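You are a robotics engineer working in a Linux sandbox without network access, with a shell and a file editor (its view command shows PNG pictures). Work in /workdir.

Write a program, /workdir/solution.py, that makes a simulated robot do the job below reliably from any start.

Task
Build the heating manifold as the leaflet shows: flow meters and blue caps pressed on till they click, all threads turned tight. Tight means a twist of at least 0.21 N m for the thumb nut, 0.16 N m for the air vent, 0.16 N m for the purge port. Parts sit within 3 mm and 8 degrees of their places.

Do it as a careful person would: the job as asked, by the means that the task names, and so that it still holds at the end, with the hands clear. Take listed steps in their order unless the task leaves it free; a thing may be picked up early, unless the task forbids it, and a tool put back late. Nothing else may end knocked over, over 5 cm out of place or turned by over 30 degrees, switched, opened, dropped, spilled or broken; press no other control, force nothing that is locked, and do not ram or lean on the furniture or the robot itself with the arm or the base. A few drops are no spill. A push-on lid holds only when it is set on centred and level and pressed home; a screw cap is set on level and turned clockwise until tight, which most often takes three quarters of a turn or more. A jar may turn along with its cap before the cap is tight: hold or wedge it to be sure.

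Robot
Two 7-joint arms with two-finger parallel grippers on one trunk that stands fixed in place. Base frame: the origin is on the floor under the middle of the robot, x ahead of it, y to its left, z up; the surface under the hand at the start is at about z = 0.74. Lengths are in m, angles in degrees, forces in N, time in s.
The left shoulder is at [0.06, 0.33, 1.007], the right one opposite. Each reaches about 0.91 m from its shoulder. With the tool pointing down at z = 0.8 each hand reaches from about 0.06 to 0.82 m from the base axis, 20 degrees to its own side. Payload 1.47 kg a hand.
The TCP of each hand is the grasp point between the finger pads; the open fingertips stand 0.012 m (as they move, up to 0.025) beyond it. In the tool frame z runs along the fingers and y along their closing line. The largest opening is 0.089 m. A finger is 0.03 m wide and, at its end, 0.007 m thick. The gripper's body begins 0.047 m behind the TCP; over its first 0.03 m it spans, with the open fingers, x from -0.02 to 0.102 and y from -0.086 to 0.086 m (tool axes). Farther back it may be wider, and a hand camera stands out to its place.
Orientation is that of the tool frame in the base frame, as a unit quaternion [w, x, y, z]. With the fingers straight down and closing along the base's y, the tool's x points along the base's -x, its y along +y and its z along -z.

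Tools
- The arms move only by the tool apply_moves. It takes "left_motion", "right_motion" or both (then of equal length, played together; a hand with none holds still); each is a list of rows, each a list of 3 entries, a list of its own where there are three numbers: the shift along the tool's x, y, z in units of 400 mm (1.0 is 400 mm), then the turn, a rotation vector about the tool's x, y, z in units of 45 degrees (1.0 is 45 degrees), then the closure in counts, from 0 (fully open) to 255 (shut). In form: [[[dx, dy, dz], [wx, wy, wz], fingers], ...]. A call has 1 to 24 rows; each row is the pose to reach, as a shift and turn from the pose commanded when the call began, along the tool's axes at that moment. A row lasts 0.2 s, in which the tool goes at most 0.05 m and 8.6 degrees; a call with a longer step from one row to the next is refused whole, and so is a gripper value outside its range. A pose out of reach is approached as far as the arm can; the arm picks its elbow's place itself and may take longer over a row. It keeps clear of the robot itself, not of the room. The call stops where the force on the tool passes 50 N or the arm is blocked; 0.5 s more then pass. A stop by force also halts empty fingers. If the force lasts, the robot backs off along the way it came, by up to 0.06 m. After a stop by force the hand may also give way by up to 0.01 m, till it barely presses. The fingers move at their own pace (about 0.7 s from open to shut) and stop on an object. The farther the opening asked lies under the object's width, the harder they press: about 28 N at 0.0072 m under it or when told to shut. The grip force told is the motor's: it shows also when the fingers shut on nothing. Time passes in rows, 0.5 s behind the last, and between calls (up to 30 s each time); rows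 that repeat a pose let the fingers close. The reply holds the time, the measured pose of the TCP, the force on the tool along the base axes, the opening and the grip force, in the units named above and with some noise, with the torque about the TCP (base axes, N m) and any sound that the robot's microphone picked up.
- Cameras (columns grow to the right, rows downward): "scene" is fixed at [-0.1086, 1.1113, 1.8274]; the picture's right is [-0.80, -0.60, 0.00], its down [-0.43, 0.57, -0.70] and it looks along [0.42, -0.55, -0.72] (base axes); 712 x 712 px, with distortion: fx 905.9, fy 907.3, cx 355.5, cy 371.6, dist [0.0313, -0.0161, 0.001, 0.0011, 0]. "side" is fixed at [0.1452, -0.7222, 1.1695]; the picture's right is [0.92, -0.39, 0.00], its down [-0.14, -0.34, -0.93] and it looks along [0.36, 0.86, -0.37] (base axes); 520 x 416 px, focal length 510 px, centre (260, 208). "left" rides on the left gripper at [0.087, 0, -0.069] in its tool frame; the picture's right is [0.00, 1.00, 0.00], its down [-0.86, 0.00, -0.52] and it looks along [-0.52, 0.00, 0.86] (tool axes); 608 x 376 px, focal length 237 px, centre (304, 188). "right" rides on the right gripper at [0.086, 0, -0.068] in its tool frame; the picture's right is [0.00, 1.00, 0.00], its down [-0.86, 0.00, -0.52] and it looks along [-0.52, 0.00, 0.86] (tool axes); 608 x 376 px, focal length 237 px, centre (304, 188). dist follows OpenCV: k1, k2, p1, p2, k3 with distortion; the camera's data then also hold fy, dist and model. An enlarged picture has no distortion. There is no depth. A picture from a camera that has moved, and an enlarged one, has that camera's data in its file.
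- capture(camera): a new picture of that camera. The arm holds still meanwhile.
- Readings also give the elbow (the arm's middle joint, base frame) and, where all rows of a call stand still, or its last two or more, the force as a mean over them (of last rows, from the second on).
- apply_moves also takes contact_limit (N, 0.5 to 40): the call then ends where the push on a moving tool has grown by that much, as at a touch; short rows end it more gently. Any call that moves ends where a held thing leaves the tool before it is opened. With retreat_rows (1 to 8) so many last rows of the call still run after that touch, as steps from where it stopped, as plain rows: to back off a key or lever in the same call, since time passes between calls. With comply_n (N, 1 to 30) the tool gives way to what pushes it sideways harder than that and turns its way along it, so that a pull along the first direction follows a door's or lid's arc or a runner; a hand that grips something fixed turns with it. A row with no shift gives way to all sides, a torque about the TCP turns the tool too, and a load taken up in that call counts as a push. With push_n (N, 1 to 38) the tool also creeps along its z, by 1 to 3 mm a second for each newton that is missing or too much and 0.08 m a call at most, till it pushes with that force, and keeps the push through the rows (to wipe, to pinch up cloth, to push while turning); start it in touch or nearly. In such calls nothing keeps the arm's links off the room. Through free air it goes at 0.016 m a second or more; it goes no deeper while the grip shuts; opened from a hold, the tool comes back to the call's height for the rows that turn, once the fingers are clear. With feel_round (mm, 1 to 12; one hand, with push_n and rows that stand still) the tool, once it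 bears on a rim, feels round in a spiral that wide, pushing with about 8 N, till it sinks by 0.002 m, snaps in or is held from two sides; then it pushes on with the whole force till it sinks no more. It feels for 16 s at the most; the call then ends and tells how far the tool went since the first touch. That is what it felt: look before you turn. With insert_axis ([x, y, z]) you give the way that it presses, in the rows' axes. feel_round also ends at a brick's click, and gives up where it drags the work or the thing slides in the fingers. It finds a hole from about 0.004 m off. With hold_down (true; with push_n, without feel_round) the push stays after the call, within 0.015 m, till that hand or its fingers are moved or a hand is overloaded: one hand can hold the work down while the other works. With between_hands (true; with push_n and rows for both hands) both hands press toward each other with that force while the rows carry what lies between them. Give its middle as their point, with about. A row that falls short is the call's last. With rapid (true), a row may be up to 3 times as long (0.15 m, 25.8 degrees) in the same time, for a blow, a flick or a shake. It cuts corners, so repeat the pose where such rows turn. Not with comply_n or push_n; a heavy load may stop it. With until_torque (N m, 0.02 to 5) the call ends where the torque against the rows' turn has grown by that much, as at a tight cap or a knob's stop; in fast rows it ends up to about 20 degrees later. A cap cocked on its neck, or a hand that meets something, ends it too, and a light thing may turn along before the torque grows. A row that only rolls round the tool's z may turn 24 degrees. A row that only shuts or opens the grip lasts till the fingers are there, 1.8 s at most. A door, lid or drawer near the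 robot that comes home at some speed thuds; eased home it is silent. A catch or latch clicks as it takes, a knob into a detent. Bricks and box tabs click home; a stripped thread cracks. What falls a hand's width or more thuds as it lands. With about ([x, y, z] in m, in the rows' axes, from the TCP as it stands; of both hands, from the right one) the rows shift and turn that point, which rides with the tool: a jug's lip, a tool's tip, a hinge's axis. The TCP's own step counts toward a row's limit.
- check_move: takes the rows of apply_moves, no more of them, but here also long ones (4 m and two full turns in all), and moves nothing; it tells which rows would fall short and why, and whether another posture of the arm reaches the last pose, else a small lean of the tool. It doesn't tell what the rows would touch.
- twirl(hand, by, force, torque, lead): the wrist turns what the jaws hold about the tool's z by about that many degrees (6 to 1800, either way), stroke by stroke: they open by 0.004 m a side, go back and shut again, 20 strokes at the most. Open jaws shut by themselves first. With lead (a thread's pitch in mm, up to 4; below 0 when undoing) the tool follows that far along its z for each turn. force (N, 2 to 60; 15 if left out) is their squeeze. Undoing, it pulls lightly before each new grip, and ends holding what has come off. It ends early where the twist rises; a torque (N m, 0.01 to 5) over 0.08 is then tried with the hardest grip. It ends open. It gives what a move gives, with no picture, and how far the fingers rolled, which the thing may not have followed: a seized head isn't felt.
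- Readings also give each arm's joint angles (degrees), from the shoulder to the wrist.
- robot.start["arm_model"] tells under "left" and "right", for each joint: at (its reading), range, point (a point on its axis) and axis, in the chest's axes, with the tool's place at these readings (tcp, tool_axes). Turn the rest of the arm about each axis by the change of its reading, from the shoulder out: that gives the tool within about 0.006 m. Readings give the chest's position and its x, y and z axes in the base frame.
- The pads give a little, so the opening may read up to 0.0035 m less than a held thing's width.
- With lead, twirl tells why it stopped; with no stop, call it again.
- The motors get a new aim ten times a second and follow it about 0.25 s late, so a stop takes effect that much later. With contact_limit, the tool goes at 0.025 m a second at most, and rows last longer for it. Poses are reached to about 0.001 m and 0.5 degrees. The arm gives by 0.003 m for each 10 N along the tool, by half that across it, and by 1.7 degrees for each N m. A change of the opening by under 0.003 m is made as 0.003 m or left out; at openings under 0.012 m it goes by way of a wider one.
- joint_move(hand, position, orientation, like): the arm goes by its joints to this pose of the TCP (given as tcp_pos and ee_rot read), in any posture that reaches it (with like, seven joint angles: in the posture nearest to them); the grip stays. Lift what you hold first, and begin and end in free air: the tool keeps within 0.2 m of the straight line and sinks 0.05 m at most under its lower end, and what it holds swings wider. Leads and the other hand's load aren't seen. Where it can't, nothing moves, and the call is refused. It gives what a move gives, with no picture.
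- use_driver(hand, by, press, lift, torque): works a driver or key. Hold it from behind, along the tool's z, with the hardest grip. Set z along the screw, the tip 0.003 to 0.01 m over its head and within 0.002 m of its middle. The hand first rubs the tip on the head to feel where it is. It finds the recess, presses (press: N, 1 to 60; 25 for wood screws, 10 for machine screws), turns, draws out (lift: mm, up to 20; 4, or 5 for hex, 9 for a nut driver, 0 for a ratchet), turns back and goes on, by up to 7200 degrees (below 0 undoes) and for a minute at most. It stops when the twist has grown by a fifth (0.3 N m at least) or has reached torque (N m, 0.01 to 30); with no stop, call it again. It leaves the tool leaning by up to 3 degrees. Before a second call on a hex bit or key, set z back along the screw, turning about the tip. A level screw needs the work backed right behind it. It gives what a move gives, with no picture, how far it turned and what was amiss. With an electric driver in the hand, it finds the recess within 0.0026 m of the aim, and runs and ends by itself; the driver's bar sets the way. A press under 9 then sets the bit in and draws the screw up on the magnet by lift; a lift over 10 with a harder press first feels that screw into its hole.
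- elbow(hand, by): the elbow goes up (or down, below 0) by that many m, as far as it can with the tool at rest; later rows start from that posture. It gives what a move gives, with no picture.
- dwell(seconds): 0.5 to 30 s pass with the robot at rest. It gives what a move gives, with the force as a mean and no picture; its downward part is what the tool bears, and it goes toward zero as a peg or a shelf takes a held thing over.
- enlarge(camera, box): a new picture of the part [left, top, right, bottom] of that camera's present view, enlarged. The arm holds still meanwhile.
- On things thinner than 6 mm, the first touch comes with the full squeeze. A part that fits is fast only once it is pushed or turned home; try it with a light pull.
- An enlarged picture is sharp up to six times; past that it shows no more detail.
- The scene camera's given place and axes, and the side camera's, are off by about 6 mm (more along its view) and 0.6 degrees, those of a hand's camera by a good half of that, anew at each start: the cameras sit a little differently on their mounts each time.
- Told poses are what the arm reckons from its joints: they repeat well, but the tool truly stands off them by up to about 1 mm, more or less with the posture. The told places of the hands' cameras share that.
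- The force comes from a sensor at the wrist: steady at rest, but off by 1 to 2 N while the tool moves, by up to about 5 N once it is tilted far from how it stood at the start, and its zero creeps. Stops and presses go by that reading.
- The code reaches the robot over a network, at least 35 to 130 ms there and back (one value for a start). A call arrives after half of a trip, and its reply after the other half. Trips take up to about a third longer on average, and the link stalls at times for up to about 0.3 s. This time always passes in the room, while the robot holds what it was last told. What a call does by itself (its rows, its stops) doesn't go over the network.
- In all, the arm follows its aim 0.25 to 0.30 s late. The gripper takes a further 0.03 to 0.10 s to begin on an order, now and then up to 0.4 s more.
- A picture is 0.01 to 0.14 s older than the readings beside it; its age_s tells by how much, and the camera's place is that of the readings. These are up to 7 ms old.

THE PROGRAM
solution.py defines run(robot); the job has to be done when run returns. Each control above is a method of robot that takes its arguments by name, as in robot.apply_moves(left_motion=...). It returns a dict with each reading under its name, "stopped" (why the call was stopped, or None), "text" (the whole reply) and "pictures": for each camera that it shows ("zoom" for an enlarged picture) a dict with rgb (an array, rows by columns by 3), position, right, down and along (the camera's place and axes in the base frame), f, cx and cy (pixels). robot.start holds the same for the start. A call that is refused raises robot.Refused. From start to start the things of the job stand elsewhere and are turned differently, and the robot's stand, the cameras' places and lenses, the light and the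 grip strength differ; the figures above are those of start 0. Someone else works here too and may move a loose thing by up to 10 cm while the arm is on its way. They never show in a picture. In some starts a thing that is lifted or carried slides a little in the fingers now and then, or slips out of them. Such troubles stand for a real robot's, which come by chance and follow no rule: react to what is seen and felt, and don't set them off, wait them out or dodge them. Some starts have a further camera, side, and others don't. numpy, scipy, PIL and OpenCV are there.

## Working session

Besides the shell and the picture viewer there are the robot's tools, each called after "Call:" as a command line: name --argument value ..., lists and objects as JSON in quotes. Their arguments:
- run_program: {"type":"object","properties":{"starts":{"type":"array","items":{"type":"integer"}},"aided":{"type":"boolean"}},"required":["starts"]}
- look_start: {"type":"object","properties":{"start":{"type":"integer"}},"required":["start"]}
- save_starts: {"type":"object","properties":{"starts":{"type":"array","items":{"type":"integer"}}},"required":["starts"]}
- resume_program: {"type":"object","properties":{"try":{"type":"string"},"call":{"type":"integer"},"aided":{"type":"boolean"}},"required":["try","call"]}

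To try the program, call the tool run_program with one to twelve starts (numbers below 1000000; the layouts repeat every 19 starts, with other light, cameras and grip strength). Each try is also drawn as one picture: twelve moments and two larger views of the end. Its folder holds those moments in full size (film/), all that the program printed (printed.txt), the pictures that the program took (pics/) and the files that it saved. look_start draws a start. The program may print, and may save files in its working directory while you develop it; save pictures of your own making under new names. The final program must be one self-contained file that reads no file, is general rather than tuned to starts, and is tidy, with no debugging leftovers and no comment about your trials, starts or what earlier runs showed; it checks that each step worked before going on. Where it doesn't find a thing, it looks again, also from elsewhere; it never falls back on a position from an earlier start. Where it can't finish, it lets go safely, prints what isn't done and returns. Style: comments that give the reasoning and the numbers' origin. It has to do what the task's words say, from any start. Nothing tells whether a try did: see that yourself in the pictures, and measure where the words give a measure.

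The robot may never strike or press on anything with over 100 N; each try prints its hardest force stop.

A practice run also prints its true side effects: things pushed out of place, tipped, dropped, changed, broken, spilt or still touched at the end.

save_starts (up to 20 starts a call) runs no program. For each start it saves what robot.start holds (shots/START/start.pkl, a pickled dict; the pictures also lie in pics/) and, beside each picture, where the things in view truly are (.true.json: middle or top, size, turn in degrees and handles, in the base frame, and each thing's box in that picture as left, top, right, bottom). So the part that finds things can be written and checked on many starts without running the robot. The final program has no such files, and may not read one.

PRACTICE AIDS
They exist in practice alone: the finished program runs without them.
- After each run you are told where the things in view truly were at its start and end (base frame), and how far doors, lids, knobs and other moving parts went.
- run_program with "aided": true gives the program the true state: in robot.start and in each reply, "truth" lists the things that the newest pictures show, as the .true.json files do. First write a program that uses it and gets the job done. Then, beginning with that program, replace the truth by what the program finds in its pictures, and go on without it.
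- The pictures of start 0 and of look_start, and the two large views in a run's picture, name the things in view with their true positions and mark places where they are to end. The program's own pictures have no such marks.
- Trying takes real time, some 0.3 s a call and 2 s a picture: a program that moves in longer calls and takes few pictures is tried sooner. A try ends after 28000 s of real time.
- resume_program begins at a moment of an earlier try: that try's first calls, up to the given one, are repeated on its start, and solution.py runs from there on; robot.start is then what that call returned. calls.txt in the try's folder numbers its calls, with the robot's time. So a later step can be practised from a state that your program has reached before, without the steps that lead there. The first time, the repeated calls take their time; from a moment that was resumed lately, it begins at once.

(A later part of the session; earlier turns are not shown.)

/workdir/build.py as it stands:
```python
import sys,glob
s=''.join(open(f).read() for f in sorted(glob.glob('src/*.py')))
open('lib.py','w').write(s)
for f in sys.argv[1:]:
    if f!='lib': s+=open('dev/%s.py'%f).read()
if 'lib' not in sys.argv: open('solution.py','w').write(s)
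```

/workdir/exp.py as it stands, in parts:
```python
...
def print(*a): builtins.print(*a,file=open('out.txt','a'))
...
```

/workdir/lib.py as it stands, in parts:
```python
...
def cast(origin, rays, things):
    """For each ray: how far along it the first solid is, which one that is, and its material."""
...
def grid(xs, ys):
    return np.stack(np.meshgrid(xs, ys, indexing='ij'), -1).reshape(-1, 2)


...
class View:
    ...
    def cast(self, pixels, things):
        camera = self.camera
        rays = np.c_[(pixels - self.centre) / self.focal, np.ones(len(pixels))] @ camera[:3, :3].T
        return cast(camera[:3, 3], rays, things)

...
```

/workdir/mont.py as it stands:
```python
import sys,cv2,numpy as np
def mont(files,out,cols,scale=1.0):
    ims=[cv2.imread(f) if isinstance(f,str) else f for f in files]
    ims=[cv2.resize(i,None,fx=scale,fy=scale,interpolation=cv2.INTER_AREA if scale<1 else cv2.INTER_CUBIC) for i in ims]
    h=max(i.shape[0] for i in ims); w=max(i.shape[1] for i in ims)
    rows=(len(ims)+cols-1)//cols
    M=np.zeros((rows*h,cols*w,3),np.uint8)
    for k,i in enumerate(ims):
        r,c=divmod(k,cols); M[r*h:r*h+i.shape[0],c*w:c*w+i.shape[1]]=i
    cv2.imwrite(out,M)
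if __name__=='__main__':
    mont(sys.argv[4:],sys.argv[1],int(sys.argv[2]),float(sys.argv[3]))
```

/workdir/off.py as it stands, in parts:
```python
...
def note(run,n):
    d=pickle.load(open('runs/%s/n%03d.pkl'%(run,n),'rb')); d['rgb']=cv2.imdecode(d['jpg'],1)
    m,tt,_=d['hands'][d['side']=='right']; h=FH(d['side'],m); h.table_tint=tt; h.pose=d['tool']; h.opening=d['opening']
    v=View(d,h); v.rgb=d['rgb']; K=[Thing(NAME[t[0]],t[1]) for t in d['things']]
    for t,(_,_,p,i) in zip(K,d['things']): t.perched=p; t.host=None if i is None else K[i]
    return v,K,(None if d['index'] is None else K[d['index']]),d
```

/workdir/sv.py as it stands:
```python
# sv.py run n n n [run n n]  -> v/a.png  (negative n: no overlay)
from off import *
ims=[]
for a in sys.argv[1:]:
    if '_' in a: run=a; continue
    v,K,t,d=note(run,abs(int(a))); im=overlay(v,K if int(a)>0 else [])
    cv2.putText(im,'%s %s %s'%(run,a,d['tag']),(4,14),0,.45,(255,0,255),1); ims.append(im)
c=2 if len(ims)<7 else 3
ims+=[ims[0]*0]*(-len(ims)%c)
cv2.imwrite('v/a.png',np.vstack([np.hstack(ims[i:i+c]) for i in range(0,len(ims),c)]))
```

```bash
cd /workdir && cat > t33.py <<'E'
import re,glob,sys,numpy as np
for r in sorted(glob.glob('runs/%s_*'%sys.argv[1])):
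    for l in open(r+'/out.txt'):
        if ' hold ' in l:
            m=re.search(r'TRUE \[(.*?)\] tilt (\d+)/(\d+)',l); sl=float(l.split()[6])
            if sl>2 or (m and (np.abs(np.array(m[1].split(),float)).max()>1.7 or abs(int(m[2])-int(m[3]))>2)): print(r[9:],l.strip()[:150])
E
python3 t33.py 026; sed -n '/^871 bear/,/^887/p' runs/026_start37/out.txt | cut -c1-200
```

```text
start0 205 hold meter n030 0.74 0.70 1.15 [-0.9 -0.2  0.3] [ 0.2 -0.2 -0.1] TRUE [-1.9 -0.3 -0.2] tilt 1/0
start1 422 hold insert n057 0.78 0.74 2.94 [-2.4  0.  -1.2] [ 0.  -0.4  0. ] TRUE [-0.2  0.   0.5] tilt 1/0
start1 424 hold insert n058 0.68 0.73 1.09 [-0.8 -0.  -0.8] [0.1 0.1 0. ] TRUE [2.2 0.2 1.5] tilt 1/0
start21 381 hold meter n061 0.86 0.87 1.51 [-1.5 -0.  -0.2] [ 0.   0.3 -0. ] TRUE [-2.2  0.1  4.9] tilt 90/94
start21 389 hold meter n062 0.87 0.87 1.55 [-1.5 -0.  -0.3] [ 0.   0.2 -0. ] TRUE [-2.  -0.1  4.8] tilt 90/94
start21 397 hold meter n063 0.86 0.86 1.57 [-1.5 -0.1 -0.3] [ 0.   0.2 -0. ] TRUE [-2.2 -0.2  4.4] tilt 90/94
start21 406 hold meter n064 0.86 0.85 1.64 [-1.6 -0.  -0.4] [ 0.  0. -0.] TRUE [-1.9  0.5  4.6] tilt 90/94
start21 415 hold meter n065 0.86 0.86 1.64 [-1.6 -0.  -0.3] [ 0.   0.2 -0. ] TRUE [-2.1 -0.3  4.8] tilt 90/94
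start21 423 hold meter n066 0.87 0.87 1.65 [-1.6 -0.  -0.4] [0.  0.1 0. ] TRUE [-2.1  0.3  5. ] tilt 90/94
start21 432 hold meter n067 0.86 0.85 1.68 [-1.6 -0.  -0.3] [ 0.   0.1 -0. ] TRUE [-2.4  0.5  4.7] tilt 90/94
start21 442 hold meter n068 0.84 0.88 1.83 [-1.8 -0.1 -0.4] [ 0.   0.1 -0. ] TRUE [-2.1 -0.6  4.1] tilt 90/94
start21 451 hold meter n069 0.85 0.87 1.84 [-1.8 -0.  -0.5] [ 0.   0.1 -0. ] TRUE [-1.  -0.2  4.6] tilt 90/94
start21 459 hold meter n070 0.84 0.85 1.87 [-1.8 -0.1 -0.4] [ 0.   0.2 -0. ] TRUE [-1.6 -0.1  4. ] tilt 90/94
start21 468 hold meter n071 0.85 0.88 1.97 [-1.8 -0.1 -0.6] [-0.  -0.1 -0. ] TRUE [-1.8 -0.5  4.3] tilt 90/94
start21 477 hold meter n072 0.85 0.87 1.88 [-1.8 -0.1 -0.4] [ 0.   0.1 -0. ] TRUE [-2.  -0.5  3.9] tilt 90/94
start21 486 hold meter n073 0.85 0.84 1.81 [-1.8 -0.1 -0.4] [0.  0.2 0. ] TRUE [-1.8  0.4  4.2] tilt 90/94
start21 495 hold meter n074 0.84 0.83 1.88 [-1.8 -0.  -0.5] [-0.  0. -0.] TRUE [-2.1 -0.   4.9] tilt 90/94
start21 685 hold meter n120 0.80 0.86 2.01 [2.  0.1 0.3] [-0.  0.  0.] TRUE [ 2.7  0.6 -1.7] tilt 89/94
start21 687 hold meter n121 0.82 0.87 0.41 [ 0.3  0.  -0.1] [-0.   0.1 -0.1] TRUE [-0.1 -0.1 -2.1] tilt 90/94
start21 1096 hold vent n168 0.84 0.82 2.23 [-0.9  0.   1. ] [ 0.  -1.1 -0. ]
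start28 123 hold strap n021 0.79 0.82 3.47 [ 1.9 -0.1  2.2] [ 0.   0.9 -0.1] TRUE [ 0.8 -0.1  4.5] tilt 1/0
start28 125 hold strap n022 0.82 0.82 0.54 [0.2 0.  0.5] [-0.  -0.1  0. ] TRUE [-1.3  0.   2.5] tilt 1/0
start28 137 hold strap n023 0.80 0.81 0.70 [ 0.3 -0.   0.6] [ 0.   0.1 -0.1] TRUE [-1.8 -0.2  2.6] tilt 1/0
start28 146 hold strap n024 0.81 0.81 0.64 [0.  0.  0.6] [ 0.   0.1 -0.1] TRUE [-1.7 -0.6  3. ] tilt 1/0
start29 58 hold bar n012 0.82 0.82 0.30 [ 0.   0.  -0.2] [-0.   0.1 -0.2] TRUE [2.1 0.8 0.2] tilt 0/0
start29 80 hold bar n015 0.82 0.82 0.73 [-0.4 -0.1 -0.6] [0.1 0.  0. ] TRUE [ 2.3 -0.  -1. ] tilt 1/0
start3 742 hold vent n099 0.76 0.76 3.09 [-2.4 -0.   0.7] [ 0.  -0.8 -0. ]
start31 77 hold bar n015 0.78 0.80 1.43 [ 0.3 -0.1  1.3] [ 0.   0.1 -0.1] TRUE [0.8 0.1 3. ] tilt 1/0
start31 425 hold ring n063 0.84 0.76 1.97 [-1.4 -0.  -1.2] [ 0.  -0.4 -0. ] TRUE [ 0.9  0.3 -2.6] tilt 0/0
start31 524 hold ring n081 0.84 0.84 0.35 [-0.2 -0.   0.3] [ 0.   0.1 -0. ] TRUE [0.2 0.5 0.4] tilt 180/0
start31 547 hold insert n084 0.86 0.74 2.15 [ 1.6 -0.   1. ] [-0.   0.4  0. ] TRUE [-0.3  0.2  4.1] tilt 0/0
start31 549 hold insert n085 0.86 0.75 0.25 [-0.1 -0.   0.2] [-0. -0.  0.] TRUE [-1.6 -0.3  2.6] tilt 0/0
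start32 389 hold meter n072 0.87 0.87 0.73 [0.4 0.  0.6] [-0. -0.  0.] TRUE [ 1.8  0.  -0.2] tilt 0/0
start32 824 hold vent n122 0.77 0.77 2.06 [-1.5 -0.1  0.6] [-0.  -0.4  0. ]
start37 656 hold insert n106 0.87 0.78 0.88 [ 0.6 -0.   0.3] [ 0.   0.3 -0. ] TRUE [ 0.  -0.   2.2] tilt 0/0
start37 878 hold cap n128 0.76 0.79 2.15 [-1.5 -0.   1. ] [-0.  -0.6 -0. ]
start37 1077 hold vent n158 0.71 0.65 2.30 [-1.7 -0.   0.6] [-0.  -0.6  0. ]
start7 239 hold nut n044 0.77 0.82 1.96 [ 1.4 -0.1  1.2] [0.  0.3 0. ] TRUE [-2.9 -0.5  0.5] tilt 179/0
871 bear cap 27.4/0.0 25.3/0.1 24.1/0.0 22.3/0.1 21.3/0.1 | 19.72 [ -0.4  -1.7 -19.7] [ 0.4  0.2 -0.8] snap
873 down cap 17.22 [-0.7 -2.  -0.5] 29.70
878 hold cap n128 0.76 0.79 2.15 [-1.5 -0.   1. ] [-0.  -0.6 -0. ]
880 hold cap n129 0.78 0.79 1.14 [-0.7 -0.1  0.7] [-0.1 -0.4 -0. ]
880 line cap 1 [0. 0. 0.]
883 bear cap 1.6/0.0 | 0.27 [ 0.3  0.1 -0.3] [-0.3  0.2 -1.4] snap
883 down cap 0.27 [-0.4  0.   1.4] 29.70
887 TROUBLE  the valve cap does not go in
```

```bash
cd /workdir && grep -n "ring n08[0-2]\|ring n07[0-1]\|ring n06[0-9]" runs/026_start31/out.txt | cut -c1-60; python3 sv.py 026_start31 -80 -81 -71 026_start7 -43 -44 -34 026_start28 -98 -60 026_start7 -45
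```

```text
120:418 look ring n062 0.77 (0.90 1.00) [-0.5 -0.2 -0. ] TRU
121:425 hold ring n063 0.84 0.76 1.97 [-1.4 -0.  -1.2] [ 0. 
125:437 inspect ring n064 0.83 0.2:0.74/0.85 1.7:0.73/0.85 3
127:440 look ring n065 0.76 (0.90 1.00) [-0.9 -0.3  0. ] TRU
128:447 hold ring n066 0.87 0.86 0.40 [-0.4  0.   0.1] [-0. 
132:459 inspect ring n067 0.84 -0.2:0.69/0.85 1.6:0.68/0.85 
134:462 look ring n068 0.74 (0.90 1.00) [-1.4 -0.3  0. ] TRU
135:469 hold ring n069 0.76 0.77 0.20 [-0.1 -0.1  0.2] [ 0. 
139:474 rests ring n070 0.76 [ 0.1 -0.1 -0. ] TRUE [-0.  -0.
141:477 look ring n071 0.76 (0.90 1.00) [ 0.1 -0.  -0. ] TRU
149:517 look ring n080 0.77 (0.90 1.00) [-1.1 -0.1 -0. ]
150:524 hold ring n081 0.84 0.84 0.35 [-0.2 -0.   0.3] [ 0. 
154:536 inspect ring n082 0.84 -0.1:0.70/0.85 1.6:0.69/0.85 
```

View /workdir/v/a.png

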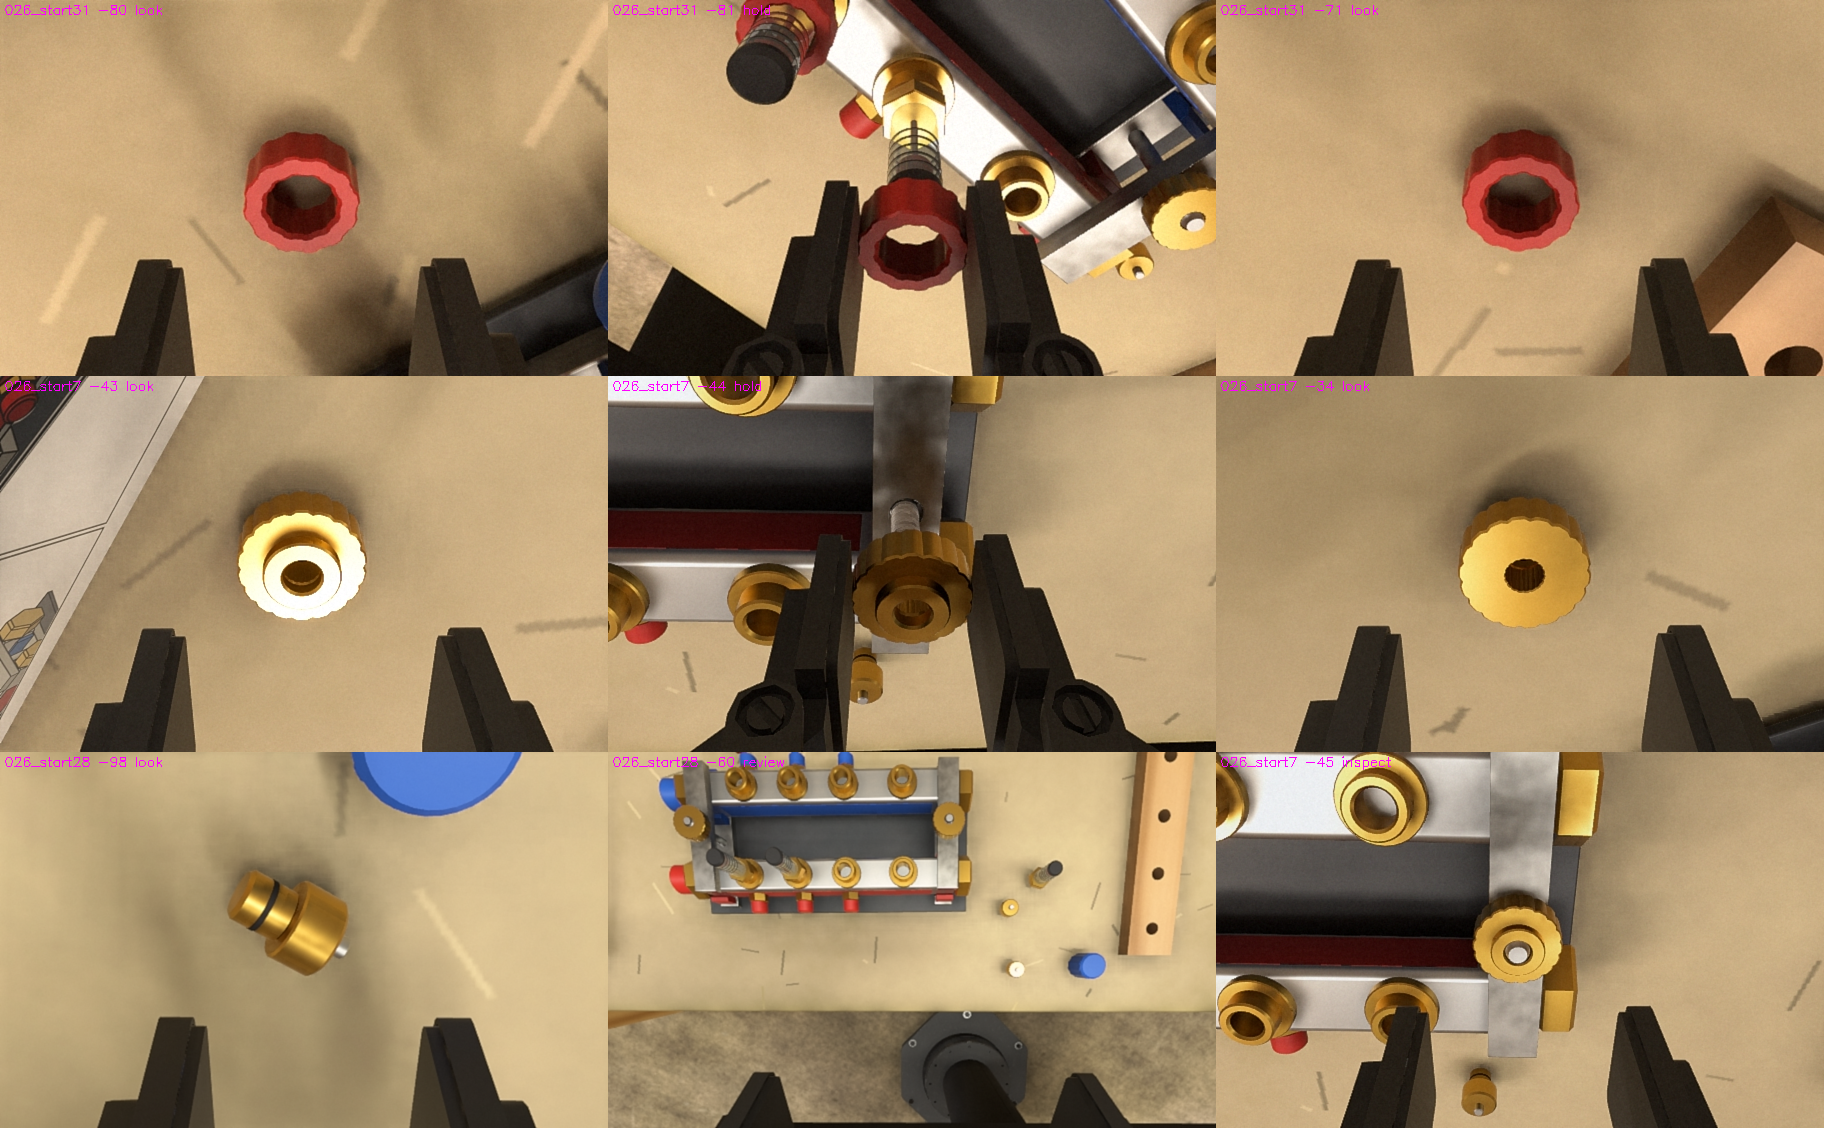

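```bash
cd /workdir && awk '$1>=785 && $1<=873' runs/026_start37/out.txt | grep -v heard | cut -c1-150 | head -24; grep -h "down cap" runs/026_*/out.txt | awk '{printf "%s ",$4}'; echo; grep -h "down insert" runs/026_*/out.txt | awk '{printf "%s ",$4}'; echo;  grep -h "down \(nut\|port\|vent\)" runs/026_*/out.txt | awk '{printf "%s%s ",substr($3,1,1),$4}'; echo; grep -h "twirl.*wrist" runs/026_*/out.txt | awk '{printf "%s%s/%d ",substr($3,1,1),$4,$5}'
```

```text
788 look cap n120 0.73 (0.87 1.00) [-0.5 -0.3 -0. ]
795 hold cap n121 0.86 0.86 0.50 [-0.3 -0.   0.3] [ 0.  -0.2 -0. ]
795 line cap 0.83 [ 0.4 -0.1 -0.2]
801 bear cap 27.0/0.0 25.5/-0.0 23.6/0.1 22.6/0.2 | 20.60 [  0.   -0.2 -20.6] [0.  0.1 0. ] snap
803 down cap 7.70 [-0.1 -0.1  0. ] 29.70
806 hold cap n122 0.86 0.86 0.57 [-0.3  0.   0.3] [ 0.  -0.2 -0. ]
806 line cap 0.83 [-0.1  0.1 -0.1]
813 bear cap 27.2/0.0 26.0/0.0 23.6/0.1 22.7/0.0 21.7/-0.0 | 19.60 [ -0.6  -0.6 -19.6] [0.1 0.2 0. ] snap
815 down cap 7.70 [-0.  -0.1 -0.1] 29.70
818 hold cap n123 0.86 0.85 0.58 [-0.4  0.   0.4] [ 0.  -0.2 -0. ]
818 line cap 0.83 [ 0.2  0.2 -0.2]
824 bear cap 26.9/0.0 24.8/0.1 23.7/-0.1 21.6/0.0 | 20.74 [  1.2  -0.3 -20.7] [-0.   0.  -0.1] snap
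826 down cap 18.74 [-0.  0.  0.] 29.70
829 hold cap n124 0.85 0.75 0.99 [-0.7 -0.   0.5] [ 0.  -0.3  0. ]
829 line cap 0.83 [-0.1 -0.1  0. ]
836 bear cap 27.7/0.0 25.7/-0.1 24.8/-0.1 22.4/-0.0 21.8/0.0 | 20.15 [ -2.3  -0.3 -20.2] [ 0.3  0.  -0.6] snap
838 down cap 14.44 [ 1.8 -2.1 -0.2] 29.70
841 hold cap n125 0.85 0.86 1.07 [-0.7  0.   0.5] [ 0.  -0.4 -0. ]
841 line cap 0.83 [-0.1  0.1 -0.1]
847 bear cap 26.6/0.0 25.6/-0.0 23.3/-0.0 21.4/-0.1 | 20.41 [  2.5   0.1 -20.4] [-0.1 -0.1  0. ] snap
849 down cap 18.41 [ 0.1  0.1 -0. ] 29.70
852 hold cap n126 0.83 0.85 1.88 [-1.4  0.   0.8] [ 0.  -0.6 -0. ]
852 line cap 0.83 [ 0.1 -0.3  0. ]
859 bear cap 27.6/0.0 25.3/0.0 24.3/-0.2 22.2/-0.0 21.2/0.0 | 20.12 [ -0.2   1.8 -20.1] [-0.1 -0.1 -0. ] snap
0.40 2.42 0.20 2.55 0.30 2.77 7.41 2.48 18.37 1.15 1.25 0.40 18.79 2.40 2.02 2.01 2.61 2.16 2.08 0.30 2.47 0.20 7.76 1.93 -0.00 7.13 1.58 18.99 2.44 17.89 1.65 0.20 1.66 2.66 0.00 7.70 7.70 18.74 14.44 18.41 8.71 17.22 0.27 2.75 0.10 7.53 1.49 
10.78 10.57 -0.05 10.71 10.73 10.97 10.84 10.25 9.67 10.52 10.22 10.75 10.20 10.41 10.94 10.51 9.86 10.32 10.31 10.73 10.43 -0.21 10.78 10.61 10.54 -0.14 10.05 
n8.52 n8.32 p1.02 p0.66 p6.25 v0.26 v0.07 v6.85 n7.76 n7.79 n7.17 n7.62 p0.74 p6.65 v-0.08 v6.46 n7.60 n7.56 p1.08 n7.23 n7.53 p0.01 p7.04 v-1.61 v6.60 n8.69 n8.30 p0.11 p0.66 p6.50 v-0.40 v6.64 n7.81 n7.53 p1.55 p6.64 v0.25 v-0.47 v6.02 n7.76 n7.60 p0.43 p6.52 v-0.41 v6.79 n7.57 n7.33 p-0.79 p6.24 v0.46 v-0.69 v6.19 n7.51 n6.37 
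n0.52/2181 n0.22/2291 p3.65/1409 v3.45/1399 n-0.24/2168 n-0.11/2191 n0.17/2192 n0.22/2130 p1.65/1419 v2.36/1549 n-0.10/2172 n0.56/2182 n-0.57/2172 n0.43/2183 p1.94/1453 v2.50/1423 n1.19/2181 n1.00/2172 p2.60/1399 v1.44/1538 n1.01/2149 n0.33/2185 p2.84/1452 v2.32/1399 n-0.24/2182 n0.50/2129 p1.42/1399 v2.49/1425 n-0.43/2180 n-0.07/2163 p1.24/1400 v2.59/1410 n-0.29/2182 
```

```bash
cd /workdir && cat > top.py <<'E'
# top.py run n x y [run n x y ...] : height map around a spot
from off import *
ims=[]; A=sys.argv[1:]
col=np.array([(150,190,210),(0,170,220),(220,220,220),(0,0,200),(200,60,0),(30,30,30),(90,90,90),(100,150,220),(255,255,255),(0,0,0),(128,128,128)],np.uint8)
for i in range(0,len(A),4):
    K=note(A[i],int(A[i+1]))[1]; c=np.array([float(A[i+2]),float(A[i+3])]); s=grid(np.arange(150,-150,-.75),np.arange(150,-150,-.75))+c
    eye=np.r_[c,1e5]; m=cast(eye,np.c_[s,np.zeros(len(s))]-eye,K)[2]; ims.append(col[m].reshape(400,400,3))
cv2.imwrite('v/a.png',np.hstack(ims))
E
grep -A12 "no way" runs/026_start29/out.txt | grep -m3 "plan\|review"; grep -A12 "no way" runs/026_start32/out.txt | grep  "plan\|review"|head -5; python3 top.py 026_start21 43 464 482 026_start29 45 536 437 026_start32 28 380 240
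```

```text
401 review  n051 n058
429 review  n059 n066
455 review  n067 n074
168 review  n029 n036
196 review  n037 n044
225 review  n045 n052
225 plan strap left [411.4 334.9   5. ] 11.07 back plate [529.7 162.2] [0, 0] 20
249 plan nut left [642. 399.   7.] 4.01 back plate [526.3 408.4] [0, 0] 29.40
```

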